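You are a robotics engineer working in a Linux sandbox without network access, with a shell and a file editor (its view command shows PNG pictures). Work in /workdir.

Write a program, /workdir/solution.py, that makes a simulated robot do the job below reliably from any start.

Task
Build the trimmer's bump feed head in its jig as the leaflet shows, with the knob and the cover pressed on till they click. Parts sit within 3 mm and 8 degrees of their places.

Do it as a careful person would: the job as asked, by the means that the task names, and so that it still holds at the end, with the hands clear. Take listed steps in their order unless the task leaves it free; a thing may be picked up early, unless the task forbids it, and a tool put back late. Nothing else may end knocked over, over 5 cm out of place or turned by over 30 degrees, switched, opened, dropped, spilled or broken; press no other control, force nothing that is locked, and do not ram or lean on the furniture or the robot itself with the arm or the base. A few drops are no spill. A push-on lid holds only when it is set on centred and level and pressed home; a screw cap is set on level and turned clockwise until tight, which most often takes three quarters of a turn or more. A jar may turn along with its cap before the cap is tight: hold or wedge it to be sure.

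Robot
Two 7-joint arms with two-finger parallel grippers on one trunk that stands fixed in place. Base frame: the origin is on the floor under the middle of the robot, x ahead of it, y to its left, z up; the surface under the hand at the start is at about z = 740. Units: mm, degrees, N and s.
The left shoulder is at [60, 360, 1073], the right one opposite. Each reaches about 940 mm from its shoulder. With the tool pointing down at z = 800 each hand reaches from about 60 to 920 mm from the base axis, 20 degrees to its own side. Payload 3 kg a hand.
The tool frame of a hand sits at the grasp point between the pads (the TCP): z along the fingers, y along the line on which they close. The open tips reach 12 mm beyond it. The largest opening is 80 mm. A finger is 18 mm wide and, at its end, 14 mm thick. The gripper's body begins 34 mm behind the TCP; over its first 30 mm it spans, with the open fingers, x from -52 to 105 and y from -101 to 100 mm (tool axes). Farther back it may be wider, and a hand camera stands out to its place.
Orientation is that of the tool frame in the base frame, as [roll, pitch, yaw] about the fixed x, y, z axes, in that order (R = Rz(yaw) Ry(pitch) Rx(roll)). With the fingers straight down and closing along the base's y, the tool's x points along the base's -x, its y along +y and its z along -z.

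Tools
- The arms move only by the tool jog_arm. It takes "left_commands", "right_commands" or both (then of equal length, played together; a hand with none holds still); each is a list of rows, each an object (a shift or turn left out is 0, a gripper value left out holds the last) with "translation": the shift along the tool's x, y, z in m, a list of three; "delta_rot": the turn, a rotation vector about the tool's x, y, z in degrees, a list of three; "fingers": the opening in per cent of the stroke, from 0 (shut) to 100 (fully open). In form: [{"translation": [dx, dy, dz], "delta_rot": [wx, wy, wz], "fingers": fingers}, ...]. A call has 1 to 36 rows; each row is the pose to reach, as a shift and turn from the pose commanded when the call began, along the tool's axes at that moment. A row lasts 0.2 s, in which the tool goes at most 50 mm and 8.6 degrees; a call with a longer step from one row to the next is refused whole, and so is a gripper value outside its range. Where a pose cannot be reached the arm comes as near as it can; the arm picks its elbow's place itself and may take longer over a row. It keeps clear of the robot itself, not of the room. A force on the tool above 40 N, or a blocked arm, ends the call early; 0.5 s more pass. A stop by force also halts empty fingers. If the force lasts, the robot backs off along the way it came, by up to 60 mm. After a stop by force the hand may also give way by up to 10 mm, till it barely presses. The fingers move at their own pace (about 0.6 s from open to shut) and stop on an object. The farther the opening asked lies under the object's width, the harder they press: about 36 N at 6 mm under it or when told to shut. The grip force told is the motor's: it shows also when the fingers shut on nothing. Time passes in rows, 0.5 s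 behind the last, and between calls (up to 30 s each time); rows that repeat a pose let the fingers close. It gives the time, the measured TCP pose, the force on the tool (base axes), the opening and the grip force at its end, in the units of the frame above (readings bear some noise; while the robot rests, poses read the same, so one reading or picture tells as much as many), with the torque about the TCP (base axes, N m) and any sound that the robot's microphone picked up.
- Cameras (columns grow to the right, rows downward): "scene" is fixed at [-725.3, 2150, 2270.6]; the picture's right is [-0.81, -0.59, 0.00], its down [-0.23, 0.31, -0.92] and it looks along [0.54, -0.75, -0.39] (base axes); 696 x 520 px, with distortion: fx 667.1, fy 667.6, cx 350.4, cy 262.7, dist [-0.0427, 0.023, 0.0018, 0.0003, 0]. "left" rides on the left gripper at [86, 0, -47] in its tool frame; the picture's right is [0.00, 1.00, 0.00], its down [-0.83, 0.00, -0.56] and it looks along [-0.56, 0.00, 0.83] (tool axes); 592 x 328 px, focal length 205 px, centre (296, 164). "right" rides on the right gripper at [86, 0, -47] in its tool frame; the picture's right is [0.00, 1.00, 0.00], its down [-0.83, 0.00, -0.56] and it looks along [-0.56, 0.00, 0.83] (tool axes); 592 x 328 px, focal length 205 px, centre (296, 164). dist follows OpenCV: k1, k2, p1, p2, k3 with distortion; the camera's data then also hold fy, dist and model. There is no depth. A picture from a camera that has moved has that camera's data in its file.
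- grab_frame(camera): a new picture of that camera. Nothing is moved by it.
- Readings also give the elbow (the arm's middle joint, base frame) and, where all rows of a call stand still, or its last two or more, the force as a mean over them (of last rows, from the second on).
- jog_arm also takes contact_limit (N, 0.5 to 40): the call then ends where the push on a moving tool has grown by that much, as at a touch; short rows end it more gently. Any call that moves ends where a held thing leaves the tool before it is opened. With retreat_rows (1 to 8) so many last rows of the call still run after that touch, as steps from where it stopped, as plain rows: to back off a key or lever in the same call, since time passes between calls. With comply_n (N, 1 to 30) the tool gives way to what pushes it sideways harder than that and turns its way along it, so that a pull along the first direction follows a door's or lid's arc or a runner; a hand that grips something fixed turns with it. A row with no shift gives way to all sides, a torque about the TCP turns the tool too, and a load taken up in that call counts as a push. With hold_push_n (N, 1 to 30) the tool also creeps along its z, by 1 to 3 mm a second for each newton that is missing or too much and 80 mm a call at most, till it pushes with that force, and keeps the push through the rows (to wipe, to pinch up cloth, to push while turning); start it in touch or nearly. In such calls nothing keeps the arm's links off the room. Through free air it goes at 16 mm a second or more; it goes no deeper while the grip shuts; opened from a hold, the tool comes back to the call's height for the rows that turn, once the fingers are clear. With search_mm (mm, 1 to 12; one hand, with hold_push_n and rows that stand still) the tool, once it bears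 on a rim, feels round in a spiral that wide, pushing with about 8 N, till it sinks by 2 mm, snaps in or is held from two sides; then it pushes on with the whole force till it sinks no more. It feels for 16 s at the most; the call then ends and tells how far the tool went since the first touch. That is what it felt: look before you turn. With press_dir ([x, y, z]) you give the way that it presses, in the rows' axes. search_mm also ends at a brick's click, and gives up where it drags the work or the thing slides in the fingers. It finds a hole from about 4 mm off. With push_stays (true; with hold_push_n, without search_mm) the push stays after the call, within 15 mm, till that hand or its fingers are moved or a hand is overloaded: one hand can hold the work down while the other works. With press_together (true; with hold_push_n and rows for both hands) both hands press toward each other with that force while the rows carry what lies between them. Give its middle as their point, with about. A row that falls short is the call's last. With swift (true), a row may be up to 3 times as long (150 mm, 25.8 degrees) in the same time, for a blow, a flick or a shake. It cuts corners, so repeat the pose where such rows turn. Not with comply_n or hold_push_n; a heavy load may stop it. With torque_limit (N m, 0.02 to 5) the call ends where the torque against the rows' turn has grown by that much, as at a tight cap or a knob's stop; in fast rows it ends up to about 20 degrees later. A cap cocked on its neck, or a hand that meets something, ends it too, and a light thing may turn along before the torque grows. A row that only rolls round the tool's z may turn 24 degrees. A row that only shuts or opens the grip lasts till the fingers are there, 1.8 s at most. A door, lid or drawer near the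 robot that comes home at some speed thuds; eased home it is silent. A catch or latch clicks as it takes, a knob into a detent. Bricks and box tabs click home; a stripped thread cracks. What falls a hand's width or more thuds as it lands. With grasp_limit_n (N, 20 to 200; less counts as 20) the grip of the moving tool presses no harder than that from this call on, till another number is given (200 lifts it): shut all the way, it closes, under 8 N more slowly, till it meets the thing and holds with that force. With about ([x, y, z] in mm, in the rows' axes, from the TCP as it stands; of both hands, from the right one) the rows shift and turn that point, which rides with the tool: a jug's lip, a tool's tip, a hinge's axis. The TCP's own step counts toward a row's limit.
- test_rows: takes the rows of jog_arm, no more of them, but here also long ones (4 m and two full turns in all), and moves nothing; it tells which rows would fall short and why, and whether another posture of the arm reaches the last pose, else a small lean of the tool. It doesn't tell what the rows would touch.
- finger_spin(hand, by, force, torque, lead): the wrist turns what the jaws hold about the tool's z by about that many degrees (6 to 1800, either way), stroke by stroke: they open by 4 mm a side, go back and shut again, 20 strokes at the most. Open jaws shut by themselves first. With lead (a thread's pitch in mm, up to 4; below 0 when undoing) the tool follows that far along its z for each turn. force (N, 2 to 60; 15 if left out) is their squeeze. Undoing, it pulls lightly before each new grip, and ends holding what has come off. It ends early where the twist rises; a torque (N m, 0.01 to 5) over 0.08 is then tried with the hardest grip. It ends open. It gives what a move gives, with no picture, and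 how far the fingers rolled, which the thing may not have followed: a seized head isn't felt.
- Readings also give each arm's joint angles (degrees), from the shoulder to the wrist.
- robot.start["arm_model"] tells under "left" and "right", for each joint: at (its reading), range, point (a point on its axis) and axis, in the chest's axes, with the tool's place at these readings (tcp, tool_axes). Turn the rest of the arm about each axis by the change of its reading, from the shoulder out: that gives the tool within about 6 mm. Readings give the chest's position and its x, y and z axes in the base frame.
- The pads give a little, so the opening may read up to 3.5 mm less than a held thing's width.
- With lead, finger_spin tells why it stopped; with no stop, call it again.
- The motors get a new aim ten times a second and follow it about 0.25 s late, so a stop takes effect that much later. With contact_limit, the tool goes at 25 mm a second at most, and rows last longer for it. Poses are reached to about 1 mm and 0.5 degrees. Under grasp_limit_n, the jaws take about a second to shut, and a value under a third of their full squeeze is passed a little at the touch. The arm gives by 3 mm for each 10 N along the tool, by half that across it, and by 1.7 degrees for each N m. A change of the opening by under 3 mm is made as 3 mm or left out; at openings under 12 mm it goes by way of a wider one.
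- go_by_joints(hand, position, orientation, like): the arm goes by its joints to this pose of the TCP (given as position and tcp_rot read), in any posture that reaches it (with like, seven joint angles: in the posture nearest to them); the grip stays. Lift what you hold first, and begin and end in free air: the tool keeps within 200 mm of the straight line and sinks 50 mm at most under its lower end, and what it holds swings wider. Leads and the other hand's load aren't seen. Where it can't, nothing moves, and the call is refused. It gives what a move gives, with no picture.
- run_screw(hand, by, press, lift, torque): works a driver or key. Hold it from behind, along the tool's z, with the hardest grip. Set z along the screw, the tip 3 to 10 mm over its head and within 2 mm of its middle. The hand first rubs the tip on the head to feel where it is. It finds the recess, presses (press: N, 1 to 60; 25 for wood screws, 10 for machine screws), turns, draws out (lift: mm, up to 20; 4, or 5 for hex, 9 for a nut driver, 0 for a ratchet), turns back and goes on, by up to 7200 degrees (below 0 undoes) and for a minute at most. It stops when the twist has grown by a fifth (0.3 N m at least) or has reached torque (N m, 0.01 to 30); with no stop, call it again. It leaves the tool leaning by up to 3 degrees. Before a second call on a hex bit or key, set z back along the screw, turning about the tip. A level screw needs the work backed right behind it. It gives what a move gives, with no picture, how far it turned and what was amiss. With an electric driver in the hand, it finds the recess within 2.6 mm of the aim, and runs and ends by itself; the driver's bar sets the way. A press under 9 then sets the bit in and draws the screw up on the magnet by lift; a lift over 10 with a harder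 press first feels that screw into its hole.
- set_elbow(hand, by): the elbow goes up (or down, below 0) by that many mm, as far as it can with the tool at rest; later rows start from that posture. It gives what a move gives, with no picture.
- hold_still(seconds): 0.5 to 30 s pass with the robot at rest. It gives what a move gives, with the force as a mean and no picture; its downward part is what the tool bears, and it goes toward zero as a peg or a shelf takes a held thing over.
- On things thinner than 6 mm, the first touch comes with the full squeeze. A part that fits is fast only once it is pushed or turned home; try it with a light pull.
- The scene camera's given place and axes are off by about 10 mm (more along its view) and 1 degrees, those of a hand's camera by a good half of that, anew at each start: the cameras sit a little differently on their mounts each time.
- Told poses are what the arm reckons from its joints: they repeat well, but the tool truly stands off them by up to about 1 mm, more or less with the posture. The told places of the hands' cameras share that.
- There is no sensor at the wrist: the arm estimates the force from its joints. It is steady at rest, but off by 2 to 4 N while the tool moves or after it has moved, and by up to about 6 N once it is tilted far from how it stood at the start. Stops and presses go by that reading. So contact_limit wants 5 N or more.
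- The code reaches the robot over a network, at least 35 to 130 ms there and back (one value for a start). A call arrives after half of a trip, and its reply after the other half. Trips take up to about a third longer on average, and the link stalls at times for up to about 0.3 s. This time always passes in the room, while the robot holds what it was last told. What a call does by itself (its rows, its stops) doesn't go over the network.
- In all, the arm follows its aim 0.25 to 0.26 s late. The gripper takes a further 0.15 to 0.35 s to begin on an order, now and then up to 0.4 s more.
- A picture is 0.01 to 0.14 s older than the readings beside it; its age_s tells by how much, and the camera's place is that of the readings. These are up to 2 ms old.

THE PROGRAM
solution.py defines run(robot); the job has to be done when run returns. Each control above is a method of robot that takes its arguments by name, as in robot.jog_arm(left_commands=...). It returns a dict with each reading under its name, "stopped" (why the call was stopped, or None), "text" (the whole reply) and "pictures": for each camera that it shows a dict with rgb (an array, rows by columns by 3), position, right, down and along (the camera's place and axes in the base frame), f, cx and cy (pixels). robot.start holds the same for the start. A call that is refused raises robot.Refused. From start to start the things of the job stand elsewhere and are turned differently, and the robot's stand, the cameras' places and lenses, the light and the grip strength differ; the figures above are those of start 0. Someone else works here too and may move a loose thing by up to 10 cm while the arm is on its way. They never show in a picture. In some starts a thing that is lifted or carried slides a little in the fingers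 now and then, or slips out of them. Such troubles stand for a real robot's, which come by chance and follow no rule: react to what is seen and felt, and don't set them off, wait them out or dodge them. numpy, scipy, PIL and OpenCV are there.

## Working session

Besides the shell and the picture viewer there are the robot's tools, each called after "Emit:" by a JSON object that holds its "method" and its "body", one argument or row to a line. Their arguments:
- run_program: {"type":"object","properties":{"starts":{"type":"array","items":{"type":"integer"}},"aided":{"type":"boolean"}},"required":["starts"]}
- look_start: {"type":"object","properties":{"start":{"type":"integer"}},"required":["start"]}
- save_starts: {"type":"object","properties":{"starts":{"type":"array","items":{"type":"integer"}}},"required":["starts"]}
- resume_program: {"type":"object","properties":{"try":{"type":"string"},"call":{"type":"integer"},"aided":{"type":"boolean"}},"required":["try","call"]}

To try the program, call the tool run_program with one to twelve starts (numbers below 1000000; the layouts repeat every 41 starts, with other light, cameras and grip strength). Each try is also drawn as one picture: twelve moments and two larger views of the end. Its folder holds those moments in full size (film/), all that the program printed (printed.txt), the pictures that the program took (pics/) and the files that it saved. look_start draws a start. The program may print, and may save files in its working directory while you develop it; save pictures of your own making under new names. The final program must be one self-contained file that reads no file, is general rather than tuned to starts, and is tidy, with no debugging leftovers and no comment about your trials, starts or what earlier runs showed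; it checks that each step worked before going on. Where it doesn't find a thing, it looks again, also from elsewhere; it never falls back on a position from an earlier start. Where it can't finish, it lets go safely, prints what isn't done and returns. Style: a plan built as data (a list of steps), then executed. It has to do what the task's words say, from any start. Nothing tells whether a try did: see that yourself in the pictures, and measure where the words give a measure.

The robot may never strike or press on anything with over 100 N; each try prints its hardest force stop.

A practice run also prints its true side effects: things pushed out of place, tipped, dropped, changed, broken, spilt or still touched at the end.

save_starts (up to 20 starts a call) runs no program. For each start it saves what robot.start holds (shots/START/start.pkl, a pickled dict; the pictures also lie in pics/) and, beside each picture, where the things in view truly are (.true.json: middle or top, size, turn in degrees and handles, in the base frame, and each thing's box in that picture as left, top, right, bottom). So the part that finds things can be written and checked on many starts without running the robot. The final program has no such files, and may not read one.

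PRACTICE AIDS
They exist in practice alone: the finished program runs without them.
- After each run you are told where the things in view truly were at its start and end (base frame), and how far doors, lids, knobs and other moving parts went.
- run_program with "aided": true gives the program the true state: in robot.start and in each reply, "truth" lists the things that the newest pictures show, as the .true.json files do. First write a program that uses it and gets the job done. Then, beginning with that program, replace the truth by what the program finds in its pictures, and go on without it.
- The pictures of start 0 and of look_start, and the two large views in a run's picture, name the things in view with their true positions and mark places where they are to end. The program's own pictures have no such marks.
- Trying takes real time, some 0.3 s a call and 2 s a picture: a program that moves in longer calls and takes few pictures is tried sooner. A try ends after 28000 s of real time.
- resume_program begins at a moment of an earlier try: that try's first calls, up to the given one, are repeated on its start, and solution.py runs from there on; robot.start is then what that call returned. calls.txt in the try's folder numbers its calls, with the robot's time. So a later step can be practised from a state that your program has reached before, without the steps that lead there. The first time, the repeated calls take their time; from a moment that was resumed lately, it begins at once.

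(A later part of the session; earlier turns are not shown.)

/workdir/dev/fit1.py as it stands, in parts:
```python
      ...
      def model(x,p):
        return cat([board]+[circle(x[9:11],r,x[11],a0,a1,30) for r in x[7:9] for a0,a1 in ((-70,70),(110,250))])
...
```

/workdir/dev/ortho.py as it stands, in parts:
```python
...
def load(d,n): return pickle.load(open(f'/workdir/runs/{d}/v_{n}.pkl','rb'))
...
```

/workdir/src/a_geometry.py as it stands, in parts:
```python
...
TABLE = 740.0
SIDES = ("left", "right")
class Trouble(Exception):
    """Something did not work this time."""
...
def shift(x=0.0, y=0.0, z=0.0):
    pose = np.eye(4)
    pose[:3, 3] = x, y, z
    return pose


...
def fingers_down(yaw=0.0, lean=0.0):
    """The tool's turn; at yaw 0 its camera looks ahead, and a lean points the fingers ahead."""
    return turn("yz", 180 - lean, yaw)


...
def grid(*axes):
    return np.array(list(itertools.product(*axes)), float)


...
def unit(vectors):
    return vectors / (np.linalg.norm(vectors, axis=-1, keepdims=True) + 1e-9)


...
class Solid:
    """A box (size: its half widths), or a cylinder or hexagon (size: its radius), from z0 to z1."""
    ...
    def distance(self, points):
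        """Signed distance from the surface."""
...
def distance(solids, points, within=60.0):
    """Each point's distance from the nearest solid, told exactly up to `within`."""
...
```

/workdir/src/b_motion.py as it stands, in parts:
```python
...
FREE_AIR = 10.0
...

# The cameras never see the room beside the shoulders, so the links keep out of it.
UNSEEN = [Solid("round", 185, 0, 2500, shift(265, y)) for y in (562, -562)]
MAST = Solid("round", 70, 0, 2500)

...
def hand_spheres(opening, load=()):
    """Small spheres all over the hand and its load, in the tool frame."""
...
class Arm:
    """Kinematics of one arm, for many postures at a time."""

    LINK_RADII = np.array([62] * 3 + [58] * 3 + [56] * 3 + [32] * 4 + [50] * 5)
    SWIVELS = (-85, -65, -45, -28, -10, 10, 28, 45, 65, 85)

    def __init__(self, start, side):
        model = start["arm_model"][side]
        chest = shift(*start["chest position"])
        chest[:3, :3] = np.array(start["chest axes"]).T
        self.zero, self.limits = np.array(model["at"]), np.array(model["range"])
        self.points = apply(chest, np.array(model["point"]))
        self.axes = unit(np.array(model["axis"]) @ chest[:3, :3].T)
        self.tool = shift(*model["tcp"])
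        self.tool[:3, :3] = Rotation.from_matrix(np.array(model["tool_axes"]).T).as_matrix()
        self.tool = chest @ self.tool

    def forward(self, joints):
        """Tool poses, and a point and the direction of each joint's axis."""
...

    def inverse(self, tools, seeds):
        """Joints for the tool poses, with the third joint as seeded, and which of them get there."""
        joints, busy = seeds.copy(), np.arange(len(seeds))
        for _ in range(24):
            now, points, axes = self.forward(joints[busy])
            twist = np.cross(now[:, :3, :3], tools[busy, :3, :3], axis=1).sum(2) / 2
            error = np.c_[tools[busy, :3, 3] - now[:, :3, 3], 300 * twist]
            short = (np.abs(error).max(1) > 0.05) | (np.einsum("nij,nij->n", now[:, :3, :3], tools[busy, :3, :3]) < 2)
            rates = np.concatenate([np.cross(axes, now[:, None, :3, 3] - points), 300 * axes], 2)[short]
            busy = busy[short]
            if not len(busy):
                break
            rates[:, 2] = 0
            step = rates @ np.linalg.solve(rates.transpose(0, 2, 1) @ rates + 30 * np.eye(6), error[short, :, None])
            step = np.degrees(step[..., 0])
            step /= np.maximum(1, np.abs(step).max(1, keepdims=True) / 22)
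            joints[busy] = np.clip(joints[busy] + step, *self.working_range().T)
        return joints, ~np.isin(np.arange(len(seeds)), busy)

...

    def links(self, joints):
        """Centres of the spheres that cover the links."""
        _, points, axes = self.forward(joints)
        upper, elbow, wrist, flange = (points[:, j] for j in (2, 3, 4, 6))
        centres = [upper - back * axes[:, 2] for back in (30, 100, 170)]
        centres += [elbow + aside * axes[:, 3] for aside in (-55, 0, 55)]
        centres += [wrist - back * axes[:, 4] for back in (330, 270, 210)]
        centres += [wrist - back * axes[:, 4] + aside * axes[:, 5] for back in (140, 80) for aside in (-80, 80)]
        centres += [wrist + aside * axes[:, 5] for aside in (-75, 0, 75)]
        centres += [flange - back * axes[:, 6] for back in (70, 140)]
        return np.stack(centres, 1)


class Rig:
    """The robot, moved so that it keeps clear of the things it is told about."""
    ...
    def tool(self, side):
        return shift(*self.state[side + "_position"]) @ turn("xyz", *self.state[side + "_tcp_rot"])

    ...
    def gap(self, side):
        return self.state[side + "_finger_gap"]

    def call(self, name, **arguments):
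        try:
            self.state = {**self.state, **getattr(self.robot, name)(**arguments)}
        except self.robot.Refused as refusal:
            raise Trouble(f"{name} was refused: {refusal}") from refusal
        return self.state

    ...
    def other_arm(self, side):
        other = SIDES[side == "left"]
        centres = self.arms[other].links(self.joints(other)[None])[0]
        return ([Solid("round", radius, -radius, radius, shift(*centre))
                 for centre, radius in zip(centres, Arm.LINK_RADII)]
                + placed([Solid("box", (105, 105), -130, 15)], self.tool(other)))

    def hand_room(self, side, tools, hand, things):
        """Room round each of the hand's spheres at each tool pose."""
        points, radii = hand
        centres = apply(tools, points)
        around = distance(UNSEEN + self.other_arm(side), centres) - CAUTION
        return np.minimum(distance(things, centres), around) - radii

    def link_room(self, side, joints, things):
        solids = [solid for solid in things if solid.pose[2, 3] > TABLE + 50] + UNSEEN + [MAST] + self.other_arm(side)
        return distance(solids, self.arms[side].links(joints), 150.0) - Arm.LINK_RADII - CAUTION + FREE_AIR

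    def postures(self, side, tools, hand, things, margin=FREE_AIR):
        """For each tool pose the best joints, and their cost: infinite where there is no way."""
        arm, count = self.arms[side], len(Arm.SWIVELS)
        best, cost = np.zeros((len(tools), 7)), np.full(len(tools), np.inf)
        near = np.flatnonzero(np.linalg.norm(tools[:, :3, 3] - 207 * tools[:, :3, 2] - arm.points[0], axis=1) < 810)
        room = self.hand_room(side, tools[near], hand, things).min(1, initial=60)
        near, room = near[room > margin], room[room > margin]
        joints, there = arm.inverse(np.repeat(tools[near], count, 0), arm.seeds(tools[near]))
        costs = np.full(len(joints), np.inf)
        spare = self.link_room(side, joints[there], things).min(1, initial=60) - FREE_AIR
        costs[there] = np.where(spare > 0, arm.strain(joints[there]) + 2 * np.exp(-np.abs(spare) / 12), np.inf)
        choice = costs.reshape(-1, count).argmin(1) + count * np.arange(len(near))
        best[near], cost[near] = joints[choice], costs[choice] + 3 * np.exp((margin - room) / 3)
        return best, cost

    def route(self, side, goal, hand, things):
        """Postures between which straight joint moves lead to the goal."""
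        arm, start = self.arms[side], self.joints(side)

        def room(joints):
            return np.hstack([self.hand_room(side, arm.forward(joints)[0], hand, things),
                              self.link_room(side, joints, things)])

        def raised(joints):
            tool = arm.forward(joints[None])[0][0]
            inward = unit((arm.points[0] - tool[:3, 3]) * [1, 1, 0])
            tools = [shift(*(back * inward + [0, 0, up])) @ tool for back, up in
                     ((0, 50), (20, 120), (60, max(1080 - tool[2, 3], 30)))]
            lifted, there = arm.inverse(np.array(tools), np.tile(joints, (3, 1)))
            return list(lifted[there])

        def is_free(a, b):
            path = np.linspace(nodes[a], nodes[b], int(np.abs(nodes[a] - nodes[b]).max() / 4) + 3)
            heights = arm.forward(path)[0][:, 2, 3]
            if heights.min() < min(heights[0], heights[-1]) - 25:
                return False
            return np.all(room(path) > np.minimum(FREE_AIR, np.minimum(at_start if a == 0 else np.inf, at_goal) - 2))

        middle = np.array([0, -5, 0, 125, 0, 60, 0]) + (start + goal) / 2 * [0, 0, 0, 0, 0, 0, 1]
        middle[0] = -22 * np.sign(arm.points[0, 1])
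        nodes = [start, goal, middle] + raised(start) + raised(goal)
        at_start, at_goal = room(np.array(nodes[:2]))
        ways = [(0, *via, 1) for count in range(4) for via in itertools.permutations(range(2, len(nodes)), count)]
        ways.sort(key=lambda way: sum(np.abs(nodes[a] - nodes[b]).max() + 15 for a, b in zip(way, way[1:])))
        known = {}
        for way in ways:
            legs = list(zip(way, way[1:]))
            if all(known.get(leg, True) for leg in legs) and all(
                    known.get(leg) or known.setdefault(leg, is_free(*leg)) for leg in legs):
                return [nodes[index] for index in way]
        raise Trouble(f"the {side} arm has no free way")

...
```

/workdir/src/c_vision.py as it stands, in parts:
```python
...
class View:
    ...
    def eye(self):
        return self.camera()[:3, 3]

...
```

```bash
cd /workdir; python3 - <<'EOF'
p='src/b_motion.py'; s=open(p).read()
s=s.replace('''# The cameras never see the room beside the shoulders, so the links keep out of it.
UNSEEN = [Solid("round", 185, 0, 2500, shift(265, y)) for y in (562, -562)]
MAST = Solid("round", 70, 0, 2500)''','''# Room that the arms keep out of: round the head's mast, and outside the right upper arm,
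# where the workshop's pillar may stand out of the cameras' sight.
KEEP_OUT = [Solid("round", 70, 0, 2500), Solid("round", 185, 0, 2500, shift(265, -562))]

# How far each elbow may be swung to the left of the line from its shoulder to its hand.
SWINGS = {"left": (0, -60, 60, -130, 130), "right": (40, 80, 120, 160, 200, 240)}''')
s=s.replace("distance(UNSEEN + self.other_arm(side), centres)","distance(KEEP_OUT + self.other_arm(side), centres)")
s=s.replace("+ UNSEEN + [MAST] +","+ KEEP_OUT +")
a=s.index("    SWIVELS = "); b=s.index("\n",a)
s=s[:a]+s[b+1:]
s=s.replace('''        self.zero, self.limits = np.array(model["at"]), np.array(model["range"])
''','''        self.zero, self.swings = np.array(model["at"]), np.array(SWINGS[side], float)
        self.limits = np.array(model["range"]) + [6, -6]
        self.limits[3, 0] = 36  # short of a stretched arm
''')
a=s.index("    def inverse("); b=s.index("    def links(")
s=s[:a]+'''    def leftward(self, tools):
        """The level direction across the line from the shoulder to each wrist."""
        return unit(np.cross([0, 0, 1], tools[:, :3, 3] - 200 * tools[:, :3, 2] - self.points[0]))

    def swing(self, joints):
        tools, points, _ = self.forward(joints)
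        return ((points[:, 3] - self.points[0]) * self.leftward(tools)).sum(1)

    def inverse(self, tools, swings, seeds=None):
        """Joints for the tool poses with the elbow so far swung, and which of them get there."""
        leftward = self.leftward(tools)
        if seeds is None:
            bearing = np.degrees(np.arctan2(-leftward[:, 0], leftward[:, 1]))
            yaw = np.degrees(np.arctan2(-tools[:, 0, 1], tools[:, 1, 1]))
            seeds = np.tile([0.0, 35, 0, 100, 0, 55, 0], (len(tools), 1))
            seeds[:, 0], seeds[:, 2], seeds[:, 4] = bearing + 0.35 * swings, -0.35 * swings, 0.2 * swings
            seeds[:, 6] = (bearing - yaw - 0.1 * swings + 225) % 360 - 225
        joints, busy = seeds.copy(), np.arange(len(seeds))
        for _ in range(30):
            now, points, axes = self.forward(joints[busy])
            have, want, left = now[:, :3, :3], tools[busy, :3, :3], leftward[busy, None]
            error = np.c_[tools[busy, :3, 3] - now[:, :3, 3], 150 * np.cross(have, want, axis=1).sum(2),
                          swings[busy] - ((points[:, 3:4] - self.points[0]) * left).sum(2)[:, 0]]
            short = (np.abs(error[:, :6]).max(1) > 0.1) | (np.abs(error[:, 6]) > 3) | ((have * want).sum((1, 2)) < 2)
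            elbow = (np.cross(axes, points[:, 3:4] - points) * left).sum(2) * (np.arange(7) < 3)
            rates = np.dstack([np.cross(axes, now[:, None, :3, 3] - points), 300 * axes, elbow])[short]
            busy = busy[short]
            if not len(busy):
                break
            step = rates @ np.linalg.solve(rates.transpose(0, 2, 1) @ rates + 60 * np.eye(7), error[short, :, None])
            step = np.degrees(step[..., 0])
            step /= np.maximum(1, np.abs(step).max(1, keepdims=True) / 22)
            joints[busy] = np.clip(joints[busy] + step, *self.limits.T)
        return joints, ~np.isin(np.arange(len(seeds)), busy)

    def strain(self, joints):
        """Grows towards the joints' limits and with a twisted upper arm or forearm."""
        slack = np.minimum(joints - self.limits[:, 0], self.limits[:, 1] - joints)
        return 3 * (np.maximum(1 - slack / 22, 0) ** 2).sum(1) + (joints[:, [2, 4]] ** 2).sum(1) / 100 ** 2

'''+s[b:]
s=s.replace("arm, count = self.arms[side], len(Arm.SWIVELS)","arm, count = self.arms[side], len(SWINGS[side])")
s=s.replace("arm.inverse(np.repeat(tools[near], count, 0), arm.seeds(tools[near]))","arm.inverse(np.repeat(tools[near], count, 0), np.tile(arm.swings, len(near)))")
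s=s.replace("arm.inverse(np.array(tools), np.tile(joints, (3, 1)))","arm.inverse(np.array(tools), arm.swing(joints[None]).repeat(3), np.tile(joints, (3, 1)))")
s=s.replace('''        middle = np.array([0, -5, 0, 125, 0, 60, 0]) + (start + goal) / 2 * [0, 0, 0, 0, 0, 0, 1]
        middle[0] = -22 * np.sign(arm.points[0, 1])
        nodes = [start, goal, middle] + raised(start) + raised(goal)''','''        upright = np.array([58 if side == "right" else -10, 0, 0, 108, 0, 72, (start[6] + goal[6]) / 2])
        nodes = [start, goal, upright] + raised(start) + raised(goal)''')
open(p,'w').write(s)
EOF
python3 - <<'EOF'
import sys,pickle,time; sys.path.insert(0,'/workdir/src')
from b_motion import *
np.set_printoptions(suppress=True,precision=1,linewidth=200)
hand=hand_spheres(80); table=[Solid('box',(2000,2000),0,1010)]
for s in range(43):
    class R: start=pickle.load(open(f'/workdir/shots/{s}/start.pkl','rb'))
    rig=Rig(R); rig.state=dict(rig.state); out=[]
    def setq(side,q):
        T=rig.arms[side].forward(q[None])[0][0]; rig.state[side+'_joint angles']=q; rig.state[side+'_position']=T[:3,3]; rig.state[side+'_tcp_rot']=Rotation.from_matrix(T[:3,:3]).as_euler('xyz',degrees=True)
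    for side,p in (('left',(500,430,1130)),('right',(620,-340,1110))):
        q,c=rig.postures(side,(shift(*p)@fingers_down())[None],hand,table)
        t=time.time()
        try: w=rig.route(side,q[0],hand,table); out.append((len(w),round(time.time()-t,2)))
        except Trouble as e: out.append(('FAIL',rig.joints(side),rig.tool(side)[:3,3]))
        if s==0: print(q,c)
        setq(side,q[0])
    print(s,out,end='; ')
table=[Solid('box',(2000,2000),0,740)]
xs=np.arange(440,921,40); ys=np.arange(-400,401,50); G=grid(xs,ys); hand=hand_spheres(30)
for side,z,lean in (('right',765,0),('right',1050,0),('right',765,-45),('left',765,0)):
  t=time.time()
  tools=np.array([shift(x,y,z)@fingers_down(180 if lean<0 else 0,lean) for x,y in G])
  q,c=rig.postures(side,tools,hand,table,2); print(side,z,lean,time.time()-t); print(ys); print(np.c_[xs,c.reshape(len(xs),-1)].round(1))
  print(q[np.isfinite(c)].min(0),q[np.isfinite(c)].max(0))
EOF
```

```text
[[ -9.  -20.   -0.  131.   -0.   68.9  -9. ]] [0.]
[[ 83.2  35.1 -96.  109.8  35.9  77.3 -23.2]] [1.3]
0 [(2, 0.01), ('FAIL', array([  6.6, -24.2,   7.1, 137.9,   3.1,  66.1,  11.7]), array([ 466.3, -255.1, 1107.9]))]; 1 [(2, 0.01), ('FAIL', array([  8.2,  -3.7,   5. , 120.8,   0.4,  62.9,  13.1]), array([ 575.4, -239. , 1085.3]))]; 2 [(2, 0.01), ('FAIL', array([  5.9,  -0.3,   4.6, 125.7,   0. ,  54.6,  10.5]), array([ 580.4, -263.4, 1027.4]))]; 3 [(2, 0.01), ('FAIL', array([  8. ,  -2.8,   4.7, 130.3,   0.2,  52.4,  12.7]), array([ 557.1, -247.5, 1016.7]))]; 4 [(2, 0.01), ('FAIL', array([ 10.3, -15.4,   9.2, 142.4,   3.1,  52.7,  17.2]), array([ 474.9, -211.5, 1025.7]))]; 5 [(2, 0.01), ('FAIL', array([  9.4, -11.3,   6.5, 127.1,   1.4,  64.2,  15.2]), array([ 529.2, -223.4, 1098.7]))]; 6 [(2, 0.01), ('FAIL', array([ 16.3,  -9.6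,   5.6, 130.6,   1. ,  59.1,  21.3]), array([ 512.1, -176.2, 1064.1]))]; 7 [(2, 0.01), ('FAIL', array([  0.1,  -9.2,  -0.1, 136.6,   0.1,  52.6,   0.1]), array([ 534.2, -360.4, 1023.5]))]; 8 [(2, 0.01), ('FAIL', array([  4. ,  -8.1,   3.1, 134.9,   0.6,  53.2,   6.7]), array([ 538.3, -300.1, 1026.1]))]; 9 [(2, 0.01), ('FAIL', array([  6. , -13.5,   5.9, 129.8,   1.5,  63.6,  11. ]), array([ 524.9, -259.7, 1095.5]))]; 10 [(2, 0.02), ('FAIL', array([  7.7, -10.7,   5.7, 126.2,   1.2,  64.4,  12.9]), array([ 538.7, -242.9, 1100.3]))]; 11 [(2, 0.01), ('FAIL', array([  3.2, -22.6,   4.7, 137. ,   1.9,  65.6,   6.7]), array([ 481.9, -298.2, 1104.9]))]; 12 [(2, 0.02), ('FAIL', array([  6.5, -26.1,   5.6, 143.1,   2.8,  62.8,  10.3]), array([ 453.7, -272.4, 1083.9]))]; 13 [(2, 0.01), ('FAIL', array([  4.9, -15.5,   4.7, 133.9,   1.4,  61.6,   8.7]), array([ 513.4, -280.6, 1082.3]))]; 14 [(2, 0.01), ('FAIL', array([ 17. , -21.5,   6.8, 139.9,   2.8,  61.5,  22. ]), array([ 448.6, -184.5, 1078.9]))]; 15 [(2, 0.01), ('FAIL', array([ 15. ,  -5.9,   5.4, 127.5,   0.6,  58.4,  20.2]), array([ 535.5, -181.6, 1058.1]))]; 16 [(2, 0.02), ('FAIL', array([  8.5, -15.7,   7.5, 146.1,   2.6,  49.5,  14. ]), array([ 471.7, -241.9, 1005.8]))]; 17 [(2, 0.01), ('FAIL', array([ 10. ,   5. ,   5.4, 114.3,  -0.5,  60.7,  15.6]), array([ 612.8, -209.7, 1057.3]))]; 18 [(2, 0.01), ('FAIL', array([  7.6,  -4.7,   5.2, 121.1,   0.4,  63.5,  12.6]), array([ 571.7, -242.3, 1090.3]))]; 19 [(2, 0.01), ('FAIL', array([  8. , -17.4,   7.8, 145.8,   3. ,  51.5,  13.6]), array([ 468.7, -243.4, 1017.7]))]; 20 [(2, 0.03), ('FAIL', array([  8.5, -17. ,   8.8, 135.8,   3. ,  61.2,  15.3]), array([ 489.5, -221.6, 1078.5]))]; 21 [(2, 0.02), ('FAIL', array([  4.9,   4.2,   1.4, 117.6,  -0.3,  58.2,   6.2]), array([ 619.8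, -299.6, 1042.9]))]; 22 [(2, 0.01), ('FAIL', array([ 36.7,   9.9, -24.4, 113.7,   4.9,  57.3,  10. ]), array([ 631. , -224.7, 1026.3]))]; 23 [(2, 0.01), ('FAIL', array([  6. ,  -8.8,   4.9, 133.9,   0.9,  55. ,  10.3]), array([ 533.9, -268. , 1037.5]))]; 24 [(2, 0.01), ('FAIL', array([  0. , -17.7,   4.8, 142.8,   1.8,  54.8,   3.6]), array([ 490.7, -322.8, 1038.1]))]; 25 [(2, 0.01), ('FAIL', array([ 34.1,   1.5, -23. , 113.6,   0.6,  65.1,  10.9]), array([ 609.7, -250.1, 1092.7]))]; 26 [(2, 0.01), ('FAIL', array([ 10.2,  -8.2,   5.3, 128.2,   0.8,  60. ,  15. ]), array([ 540. , -225.3, 1069.8]))]; 27 [(2, 0.02), ('FAIL', array([  9. , -22.3,   7.4, 142.5,   3.2,  59.6,  14.2]), array([ 460.6, -239.1, 1066.3]))]; 28 [(2, 0.01), ('FAIL', array([  8.1,  -1.4,   4.7, 118.4,   0. ,  63. ,  12.6]), array([ 589.3, -240.4, 1082.9]))]; 29 [(2, 0.02), ('FAIL', array([ 19.3,  -8.3,   5.3, 126.2,   0.9,  62.1,  24.1]), array([ 515.9, -149.6, 1083.7]))]; 30 [(2, 0.02), ('FAIL', array([  9.4, -19.8,   7. , 141.1,   2.8,  58.6,  14.5]), array([ 471.5, -236.1, 1061.1]))]; 31 [(2, 0.03), ('FAIL', array([  0.6,  -7.2,   3.4, 130.8,   0.5,  56.4,   3.6]), array([ 554.6, -325.2, 1046.5]))]; 32 [(2, 0.01), ('FAIL', array([ 10.2, -17.3,   8.3, 130.8,   2.7,  66.3,  17. ]), array([ 493.4, -209.2, 1113.5]))]; 33 [(2, 0.02), ('FAIL', array([  4.6,  -4.9,   2.9, 131.5,   0.3,  53.3,   7.3]), array([ 556.6, -294. , 1024.9]))]; 34 [(2, 0.01), ('FAIL', array([  5.3,   5. ,  -1.5, 120.3,   0.1,  54.7,   3.7]), array([ 617.8, -322.6, 1018.9]))]; 35 [(2, 0.01), ('FAIL', array([  6.4,   7.8,   4.8, 118. ,  -0.8,  54.2,  11.7]), array([ 621.5, -249.8, 1010.2]))]; 36 [(2, 0.01), ('FAIL', array([ 16.7,  -7.5,   5.7, 137.6,   1. ,  49.9,  21.8]), array([ 499.2, -177.8, 1006.1]))]; 37 [(2, 0.02), ('FAIL',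 array([ 20.6,   7.3,   5.4, 113.7,  -0.8,  59. ,  26.4]), array([ 583.3, -106.1, 1042.1]))]; 38 [(2, 0.02), ('FAIL', array([  4.9,   3.8,   4.5, 124.2,  -0.3,  52. ,   9.7]), array([ 597.4, -270.8, 1004.6]))]; 39 [(2, 0.01), ('FAIL', array([ 15.6,  -4. ,   4.9, 126.2,   0.4,  57.8,  20.3]), array([ 544.3, -178.5, 1052.1]))]; 40 [(2, 0.01), ('FAIL', array([  8.6,  11. ,   4.7, 108.3,  -1. ,  60.7,  13.7]), array([ 648.9, -224.7, 1044.2]))]; 41 [(2, 0.01), ('FAIL', array([  9.5, -13.5,   7.3, 133.8,   2. ,  59.6,  15.6]), array([ 507.4, -222.3, 1069. ]))]; 42 [(2, 0.01), ('FAIL', array([ 18.2,  -9.8,   5.6, 135.7,   1.2,  54.1,  23.1]), array([ 493.9, -167. , 1032.8]))]; right 765 0 0.06317925453186035
[-400 -350 -300 -250 -200 -150 -100  -50    0   50  100  150  200  250  300  350  400]
[[440.    inf   inf   1.3   0.7   0.5   0.4   0.3   0.2   0.2   0.2   0.2   0.4   0.9   1.8   inf   inf   inf]
 [480.    inf   2.9   1.    0.6   0.4   0.3   0.3   0.2   0.2   0.1   0.1   0.2   0.3   0.6   1.2   inf   inf]
 [520.    inf   1.7   0.7   0.5   0.4   0.3   0.3   0.2   0.2   0.1   0.1   0.1   0.2   0.3   inf   inf   inf]
 [560.    2.3   1.    0.5   0.5   0.4   0.3   0.3   0.2   0.2   0.2   0.1   0.2   0.2   1.6   inf   inf   inf]
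 [600.    1.    0.6   0.5   0.5   0.4   0.3   0.3   0.3   0.2   0.2   0.2   0.2   0.3   inf   inf   inf   inf]
 [640.    0.7   0.6   0.5   0.5   0.4   0.3   0.3   0.3   0.2   0.2   0.2   0.2   inf   inf   inf   inf   inf]
 [680.    0.7   0.7   0.5   0.5   0.4   0.3   0.3   0.3   0.2   0.2   0.2   inf   inf   inf   inf   inf   inf]
 [720.    0.8   0.7   0.6   0.5   0.5   0.4   0.3   0.3   0.2   0.3   inf   inf   inf   inf   inf   inf   inf]
 [760.    1.    0.8   0.6   0.6   0.5   0.4   0.4   0.3   1.2   inf   inf   inf   inf   inf   inf   inf   inf]
 [800.    1.3   1.    1.    0.7   0.6   0.8   1.    inf   inf   inf   inf   inf   inf   inf   inf   inf   inf]
 [840.    5.3   3.8   inf   3.2   inf   inf   inf   inf   inf   inf   inf   inf   inf   inf   inf   inf   inf]
 [880.    inf   inf   inf   inf   inf   inf   inf   inf   inf   inf   inf   inf   inf   inf   inf   inf   inf]
 [920.    inf   inf   inf   inf   inf   inf   inf   inf   inf   inf   inf   inf   inf   inf   inf   inf   inf]]
[ 22.9  24.  -73.3  45.6  15.1  13.7 -52.8] [ 79.9  90.9 -11.8 148.8  81.7  76.9  49.3]
right 1050 0 0.07129812240600586
[-400 -350 -300 -250 -200 -150 -100  -50    0   50  100  150  200  250  300  350  400]
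[[440.    inf   inf   inf   3.2   2.5   0.5   2.1   2.    1.2   0.7   0.2   0.2   inf   inf   inf   inf   inf]
 [480.    inf   inf   inf   2.4   2.    1.7   1.4   1.1   0.8   0.4   0.2   0.2   inf   inf   inf   inf   inf]
 [520.    inf   inf   2.4   1.8   1.4   1.3   1.1   0.8   0.6   0.2   0.1   0.1   inf   inf   inf   inf   inf]
 [560.    inf   2.2   1.4   1.3   1.1   1.    0.7   0.5   0.4   0.2   0.1   0.1   inf   inf   inf   inf   inf]
 [600.    1.7   1.3   1.1   0.9   0.8   0.7   0.5   0.4   0.3   0.1   0.1   0.1   inf   inf   inf   inf   inf]
 [640.    1.2   1.    0.8   0.7   0.7   0.6   0.4   0.3   0.2   0.1   0.1   1.3   inf   inf   inf   inf   inf]
 [680.    0.9   0.8   0.7   0.6   0.6   0.5   0.3   0.3   0.2   0.2   1.3   inf   inf   inf   inf   inf   inf]
 [720.    0.9   0.9   0.7   0.6   0.6   0.4   0.3   0.3   0.2   2.9   inf   inf   inf   inf   inf   inf   inf]
 [760.    1.2   0.9   0.7   0.7   0.6   0.4   0.4   0.6   inf   inf   inf   inf   inf   inf   inf   inf   inf]
 [800.    1.5   1.3   1.7   0.8   0.8   1.2   inf   inf   inf   inf   inf   inf   inf   inf   inf   inf   inf]
 [840.    inf   inf   inf   inf   inf   inf   inf   inf   inf   inf   inf   inf   inf   inf   inf   inf   inf]
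 [880.    inf   inf   inf   inf   inf   inf   inf   inf   inf   inf   inf   inf   inf   inf   inf   inf   inf]
 [920.    inf   inf   inf   inf   inf   inf   inf   inf   inf   inf   inf   inf   inf   inf   inf   inf   inf]]
[   6.7  -19.5 -131.4   39.     8.3   57.1  -42.5] [146.2  75.1  21.3 146.1  79.5 102.   46.6]
right 765 -45 0.11024618148803711
[-400 -350 -300 -250 -200 -150 -100  -50    0   50  100  150  200  250  300  350  400]
[[440.    inf   inf   inf   inf   inf   2.5   2.    2.    2.4   inf   inf   inf   inf   inf   inf   inf   inf]
 [480.    inf   inf   inf   inf   inf   2.8   2.1   1.8   1.7   2.    inf   inf   inf   inf   inf   inf   inf]
 [520.    inf   inf   inf   inf   inf   3.    2.1   1.8   1.5   1.4   1.5   2.3   inf   inf   inf   inf   inf]
 [560.    inf   inf   inf   inf   inf   inf   2.1   1.8   1.5   1.2   1.    1.    1.4   2.3   inf   inf   inf]
 [600.    inf   inf   inf   inf   inf   inf   2.1   1.8   1.4   1.1   0.9   0.7   0.7   0.8   inf   inf   inf]
 [640.    inf   inf   inf   inf   inf   inf   2.1   1.7   1.3   0.8   0.6   0.6   0.4   0.9   inf   inf   inf]
 [680.    inf   inf   inf   inf   inf   inf   2.    1.2   0.7   0.6   0.5   0.5   0.5   inf   inf   inf   inf]
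 [720.    inf   inf   inf   inf   inf   2.5   1.8   1.2   0.5   0.4   0.4   0.4   inf   inf   inf   inf   inf]
 [760.    inf   inf   inf   3.5   2.4   1.5   1.3   0.5   0.4   0.4   0.4   2.9   inf   inf   inf   inf   inf]
 [800.    inf   inf   inf   inf   2.3   1.4   0.5   0.4   0.4   0.5   3.9   inf   inf   inf   inf   inf   inf]
 [840.    inf   inf   inf   inf   1.5   0.7   0.5   0.4   0.9   inf   inf   inf   inf   inf   inf   inf   inf]
 [880.    inf   inf   inf   inf   1.6   0.8   0.9   3.8   inf   inf   inf   inf   inf   inf   inf   inf   inf]
 [920.    inf   inf   inf   inf   3.1   inf   inf   inf   inf   inf   inf   inf   inf   inf   inf   inf   inf]]
[  24.7   25.9  -50.4   45.6 -145.3  -26.5 -179.3] [ 74.9  91.2 -17.6 144.2  36.1  28.7   1.7]
left 765 0 0.06300163269042969
[-400 -350 -300 -250 -200 -150 -100  -50    0   50  100  150  200  250  300  350  400]
[[440.    inf   inf   inf   0.1   0.1   0.1   0.1   0.1   0.1   0.1   0.1   0.1   0.3   0.5   0.6   0.7   0.7]
 [480.    inf   inf   0.8   0.1   0.1   0.1   0.1   0.1   0.1   0.1   0.1   0.1   0.1   0.1   0.2   0.2   0.2]
 [520.    inf   inf   inf   0.1   0.1   0.1   0.1   0.1   0.1   0.1   0.1   0.1   0.1   0.1   0.1   0.1   0.1]
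 [560.    inf   inf   inf   0.8   0.1   0.1   0.1   0.1   0.1   0.1   0.1   0.1   0.1   0.1   0.1   0.1   0.1]
 [600.    inf   inf   inf   inf   0.2   0.1   0.1   0.1   0.1   0.1   0.1   0.1   0.1   0.1   0.1   0.1   0.1]
 [640.    inf   inf   inf   inf   inf   0.1   0.1   0.1   0.1   0.1   0.1   0.1   0.1   0.1   0.1   0.1   0.1]
 [680.    inf   inf   inf   inf   inf   inf   0.1   0.1   0.1   0.1   0.1   0.1   0.1   0.1   0.1   0.1   0.1]
 [720.    inf   inf   inf   inf   inf   inf   inf   0.1   0.1   0.1   0.1   0.1   0.1   0.1   0.1   0.1   0.1]
 [760.    inf   inf   inf   inf   inf   inf   inf   inf   0.7   0.1   0.1   0.1   0.1   0.1   0.1   0.1   0.1]
 [800.    inf   inf   inf   inf   inf   inf   inf   inf   inf   inf   0.4   0.1   0.1   0.1   0.1   0.1   0.1]
 [840.    inf   inf   inf   inf   inf   inf   inf   inf   inf   inf   inf   inf   2.6   0.7   0.3   0.2   0.2]
 [880.    inf   inf   inf   inf   inf   inf   inf   inf   inf   inf   inf   inf   inf   inf   inf   inf   inf]
 [920.    inf   inf   inf   inf   inf   inf   inf   inf   inf   inf   inf   inf   inf   inf   inf   inf   inf]]
[-32.3  20.3  -0.   38.9 -42.    8.2  -5.4] [ 58.1  76.9  17.5 154.1   0.   64.2  58.1]
```

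```bash
cd /workdir; cat > dev/fake.py <<'EOF'
import sys,pickle,time; sys.path.insert(0,'/workdir/src')
from b_motion import *
np.set_printoptions(suppress=True,precision=1,linewidth=200)
def fake(s):
    class R: start=pickle.load(open(f'/workdir/shots/{s}/start.pkl','rb'))
    rig=Rig(R); rig.state=dict(rig.state); return rig
def setq(rig,side,q):
    T=rig.arms[side].forward(q[None])[0][0]; rig.state[side+'_joint angles']=q; rig.state[side+'_position']=T[:3,3]; rig.state[side+'_tcp_rot']=Rotation.from_matrix(T[:3,:3]).as_euler('xyz',degrees=True)
EOF
python3 - <<'EOF'
import sys; sys.path.insert(0,'/workdir/dev')
from fake import *
rig=fake(26); hand=hand_spheres(80); table=[Solid('box',(2000,2000),0,1010)]
setq(rig,'left',np.array([-9,-20,0,131,0,68.9,-9.]))
q0=rig.joints('right'); g=np.array([ 83.2,35.1,-96.,109.8,35.9,77.3,-23.2])
for U in ([58,0,0,108,0,72,0],[45,0,0,108,0,72,0],[90,0,-35,108,0,72,0]):
  for a,b in ((q0,U),(U,g)):
    p=np.linspace(a,b,9); T=rig.arms['right'].forward(p)[0]
    r=rig.link_room('right',p,table); h=rig.hand_room('right',T,hand,table)
    print(r.min(1),r.argmin(1),h.min(1),T[:,2,3])
EOF
```

```text
[-27.4 -29.2 -29.  -26.5 -21.8 -15.1  -6.4   3.9  15.5] [3 3 3 3 3 3 3 3 3] [37.5 37.5 37.5 37.5 37.5 37.5 37.5 37.5 37.5] [1069.7 1078.9 1088.1 1097.2 1106.2 1115.2 1124.2 1133.  1141.8]
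[15.5 14.9 17.3 22.2 29.6 39.7 52.7 62.4 37.2] [3 3 3 3 3 3 3 9 9] [ 37.5  37.5  29.9  -0.3 -16.4 -16.3   1.2  36.2  37.5] [1141.8 1097.3 1058.3 1028.9 1012.5 1011.3 1027.1 1060.2 1109.9]
[-27.4 -29.8 -30.9 -30.5 -28.6 -25.2 -20.3 -14.1  -6.7] [3 3 3 3 3 3 3 3 3] [37.5 37.5 37.5 37.5 37.5 37.5 37.5 37.5 37.5] [1069.7 1078.9 1088.1 1097.2 1106.2 1115.2 1124.2 1133.  1141.8]
[-6.7 -8.2 -5.   2.4 13.2 27.4 44.6 54.5 37.2] [3 3 3 3 3 3 3 9 9] [ 37.5  37.5  29.9  -0.3 -16.4 -16.3   1.2  36.2  37.5] [1141.8 1097.3 1058.3 1028.9 1012.5 1011.3 1027.1 1060.2 1109.9]
[-27.4 -32.2 -34.6 -34.  -30.3 -23.6 -14.3  -2.8  10.3] [3 3 3 3 3 3 3 3 3] [37.5 37.5 37.5 37.5 37.5 37.5 37.5 37.5 37.5] [1069.7 1079.1 1088.  1096.6 1105.  1113.5 1122.3 1131.7 1141.8]
[10.3 17.6 25.  32.9 41.6 51.3 62.2 60.1 37.2] [3 3 3 3 3 3 3 9 9] [37.5 37.5 37.5 35.9 26.5 27.  37.5 37.5 37.5] [1141.8 1107.1 1080.  1061.4 1051.9 1052.  1061.8 1081.2 1109.9]
```

```bash
cd /workdir; python3 - <<'EOF'
p='src/b_motion.py'; s=open(p).read()
a=s.index("    def route(")
s=s[:a]+'''    def route(self, side, goal, hand, things):
        """Postures, a short joint move apart, that lead to the goal through free air."""
        arm, start = self.arms[side], self.joints(side)

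        def room(joints):
            return np.hstack([self.hand_room(side, arm.forward(joints)[0], hand, things),
                              self.link_room(side, joints, things)])

        def leg(a, b):
            stops = arm.stops(nodes[a], nodes[b])
            path = np.vstack([np.linspace(p, q, int(np.abs(p - q).max() / 4) + 3) for p, q in zip(stops, stops[1:])])
            needed = np.minimum(FREE_AIR, np.minimum(at_start if a == 0 else np.inf, at_goal) - 2)
            return list(stops[1:]) if np.all(room(path) > needed) else None

        inward = 60 if side == "right" else -10
        nodes = [start, goal, *arm.raised(start), *arm.raised(goal),
                 np.r_[inward - start[2], start[1:]], np.array([inward + 15, 0, -15, 108, 0, 72, goal[6]])]
        at_start, at_goal = room(np.array(nodes[:2]))
        ways = [(0, *via, 1) for count in range(4) for via in itertools.permutations(range(2, len(nodes)), count)]
        ways.sort(key=lambda way: sum(np.abs(nodes[a] - nodes[b]).max() + 15 for a, b in zip(way, way[1:])))
        legs = {}
        for way in ways:
            pairs = list(zip(way, way[1:]))
            if all(legs.get(pair, True) for pair in pairs) and all(
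                    legs.get(pair) or legs.setdefault(pair, leg(*pair)) for pair in pairs):
                return [joints for pair in pairs for joints in legs[pair]]
        raise Trouble(f"the {side} arm has no free way")

    def travel(self, side, goal, things, load=()):
        for joints in self.route(side, goal, hand_spheres(self.gap(side), load), things):
            tool = self.arms[side].forward(joints[None])[0][0]
            self.call("go_by_joints", hand=side, position=tool[:3, 3].tolist(), like=joints.tolist(),
                      orientation=Rotation.from_matrix(tool[:3, :3]).as_euler("xyz", degrees=True).tolist())
            if self.state["stopped"] or np.abs(self.joints(side) - joints).max() > 25:
                raise Trouble(f"the {side} arm did not get where it was sent: {self.state['stopped']}")
'''
s=s.replace('''    def strain(self, joints):''','''    def raised(self, joints):
        """Postures like this one with the hand higher up."""
        tool = self.forward(joints[None])[0][0]
        inward = unit((self.points[0] - tool[:3, 3]) * [1, 1, 0])
        lifts = ((0, 50), (20, 130), (40, max(TABLE + 340 - tool[2, 3], 20)))
        tools = np.array([shift(*(back * inward + [0, 0, up])) @ tool for back, up in lifts])
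        lifted, there = self.inverse(tools, self.swing(joints[None]).repeat(3), np.tile(joints, (3, 1)))
        return lifted[there]

    def stops(self, a, b):
        """A joint move cut into short pieces, with the tool kept from sagging between its ends."""
        joints = np.linspace(a, b, int(np.max(np.abs(b - a) / [45, 30, 45, 45, 60, 60, 150])) + 2)
        tools = self.forward(joints)[0]
        tools[:, 2, 3] = np.maximum(tools[:, 2, 3], np.linspace(tools[0, 2, 3], tools[-1, 2, 3], len(joints)))
        lifted, there = self.inverse(tools, self.swing(joints), joints)
        return np.where(there[:, None], lifted, joints)

    def strain(self, joints):''')
open(p,'w').write(s)
EOF
python3 - <<'EOF'
import sys; sys.path.insert(0,'/workdir/dev')
from fake import *
hand=hand_spheres(80); table=[Solid('box',(2000,2000),0,1010)]
for s in range(43):
    rig=fake(s); out=[]
    for side in SIDES:
        T=rig.tool(side); T=shift(z=max(0,1075-T[2,3]))@T
        q,ok=rig.arms[side].inverse(T[None],rig.arms[side].swing(rig.joints(side)[None]),rig.joints(side)[None]); setq(rig,side,q[0])
    for side,p in (('left',(500,430,1130)),('right',(620,-340,1110))):
        q,c=rig.postures(side,(shift(*p)@fingers_down())[None],hand,table)
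        t=time.time()
        try: w=rig.route(side,q[0],hand,table); out.append((len(w),round(time.time()-t,2)))
        except Trouble as e: out.append(('FAIL',rig.joints(side),rig.tool(side)[:3,3]))
        setq(rig,side,q[0])
    print(s,out,end='; ')
print(np.array(w))
EOF
```

```text
0 [(1, 0.01), ('FAIL', array([  6.6, -24.1,   7.1, 137.8,   3.2,  66.2,  11.6]), array([ 466.3, -255.1, 1107.9]))]; 1 [(1, 0.01), (4, 0.08)]; 2 [(1, 0.01), (4, 0.09)]; 3 [(1, 0.02), (4, 0.09)]; 4 [(1, 0.02), ('FAIL', array([ 11.8, -18.7,   7.4, 138. ,   2.7,  60.6,  17.4]), array([ 474.9, -211.5, 1075. ]))]; 5 [(1, 0.02), ('FAIL', array([  9.4, -11.3,   6.5, 127.1,   1.4,  64.2,  15.1]), array([ 529.2, -223.4, 1098.7]))]; 6 [(1, 0.02), ('FAIL', array([ 16.7, -10.2,   5.3, 129.6,   1. ,  60.8,  21.4]), array([ 512.1, -176.2, 1075. ]))]; 7 [(1, 0.02), ('FAIL', array([  0. , -12.7,  -0.1, 132.2,   0.1,  60.5,  -0. ]), array([ 534.2, -360.4, 1075. ]))]; 8 [(1, 0.01), ('FAIL', array([  4.9, -11.3,   2.2, 130.8,   0.5,  60.5,   6.8]), array([ 538.3, -300.1, 1075. ]))]; 9 [(1, 0.02), ('FAIL', array([  5.9, -13.5,   5.9, 129.8,   1.5,  63.6,  10.9]), array([ 524.9, -259.7, 1095.5]))]; 10 [(1, 0.02), ('FAIL', array([  7.7, -10.7,   5.7, 126.2,   1.2,  64.4,  12.8]), array([ 538.7, -242.9, 1100.3]))]; 11 [(1, 0.02), ('FAIL', array([  3.2, -22.6,   4.7, 137. ,   1.9,  65.6,   6.7]), array([ 481.9, -298.2, 1104.9]))]; 12 [(1, 0.02), ('FAIL', array([  6.5, -26. ,   5.6, 143.1,   2.8,  62.8,  10.3]), array([ 453.7, -272.4, 1083.9]))]; 13 [(1, 0.02), ('FAIL', array([  4.9, -15.5,   4.7, 133.9,   1.4,  61.6,   8.7]), array([ 513.4, -280.6, 1082.3]))]; 14 [(1, 0.01), ('FAIL', array([ 17. , -21.5,   6.8, 140. ,   2.8,  61.5,  22. ]), array([ 448.6, -184.5, 1078.9]))]; 15 [(1, 0.01), (4, 0.11)]; 16 [(2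, 0.02), ('FAIL', array([ 10.1, -20.9,   5.5, 140. ,   2.2,  60.8,  14.2]), array([ 471.7, -241.9, 1075. ]))]; 17 [(1, 0.03), (3, 0.02)]; 18 [(1, 0.02), (4, 0.08)]; 19 [(1, 0.02), ('FAIL', array([  9.4, -21.5,   6.1, 140.6,   2.6,  60.8,  13.8]), array([ 468.7, -243.4, 1075. ]))]; 20 [(1, 0.03), ('FAIL', array([  8.5, -17. ,   8.8, 135.8,   3. ,  61.2,  15.3]), array([ 489.5, -221.6, 1078.5]))]; 21 [(1, 0.02), (4, 0.05)]; 22 [(1, 0.01), (2, 0.02)]; 23 [(2, 0.02), ('FAIL', array([  7. , -11.1,   3.8, 130.5,   0.9,  60.6,  10.3]), array([ 533.9, -268. , 1075. ]))]; 24 [(1, 0.02), ('FAIL', array([  0.5, -20.1,   4.2, 139.4,   1.6,  60.7,   3.6]), array([ 490.7, -322.8, 1075. ]))]; 25 [(1, 0.02), (2, 0.03)]; 26 [(1, 0.01), ('FAIL', array([ 10.4,  -8.5,   5.1, 127.7,   0.9,  60.8,  15. ]), array([ 540. , -225.3, 1075. ]))]; 27 [(1, 0.02), ('FAIL', array([  9.1, -22.8,   7.2, 141.7,   3.2,  61. ,  14.2]), array([ 460.5, -239.1, 1075. ]))]; 28 [(1, 0.02), (4, 0.09)]; 29 [(1, 0.02), (4, 0.14)]; 30 [(1, 0.02), ('FAIL', array([  9.6, -20.6,   6.7, 139.7,   2.7,  60.9,  14.5]), array([ 471.5, -236.1, 1075. ]))]; 31 [(1, 0.02), ('FAIL', array([  1.2,  -8.9,   2.7, 128.3,   0.5,  60.5,   3.5]), array([ 554.6, -325.2, 1075. ]))]; 32 [(1, 0.02), ('FAIL', array([ 10.2, -17.3,   8.3, 130.8,   2.7,  66.2,  17. ]), array([ 493.4, -209.2, 1113.5]))]; 33 [(1, 0.01), ('FAIL', array([  5.8,  -8. ,   1.7, 127.3,   0.3,  60.8,   7.4]), array([ 556.6, -294. , 1075. ]))]; 34 [(2, 0.02), (4, 0.05)]; 35 [(1, 0.02), (3, 0.02)]; 36 [(1, 0.02), ('FAIL', array([ 19. , -12.4,   3.4, 131.9,   0.8,  60.5,  21.9]), array([ 499.2, -177.8, 1075. ]))]; 37 [(1, 0.01), (3, 0.03)]; 38 [(1, 0.02), (3, 0.04)]; 39 [(1, 0.02), (4, 0.1)]; 40 [(1, 0.02), (3, 0.02)]; 41 [(1, 0.02), ('FAIL', array([  9.6, -13.8,   7.1, 133.2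,   2. ,  60.5,  15.6]), array([ 507.4, -222.3, 1075. ]))]; 42 [(1, 0.02), ('FAIL', array([ 19.4, -12.5,   4.3, 132.1,   1.1,  60.5,  23. ]), array([ 493.9, -167. , 1075. ]))]; [[ -9.  -20.   -0.  131.1   0.   68.9  -9. ]]
```

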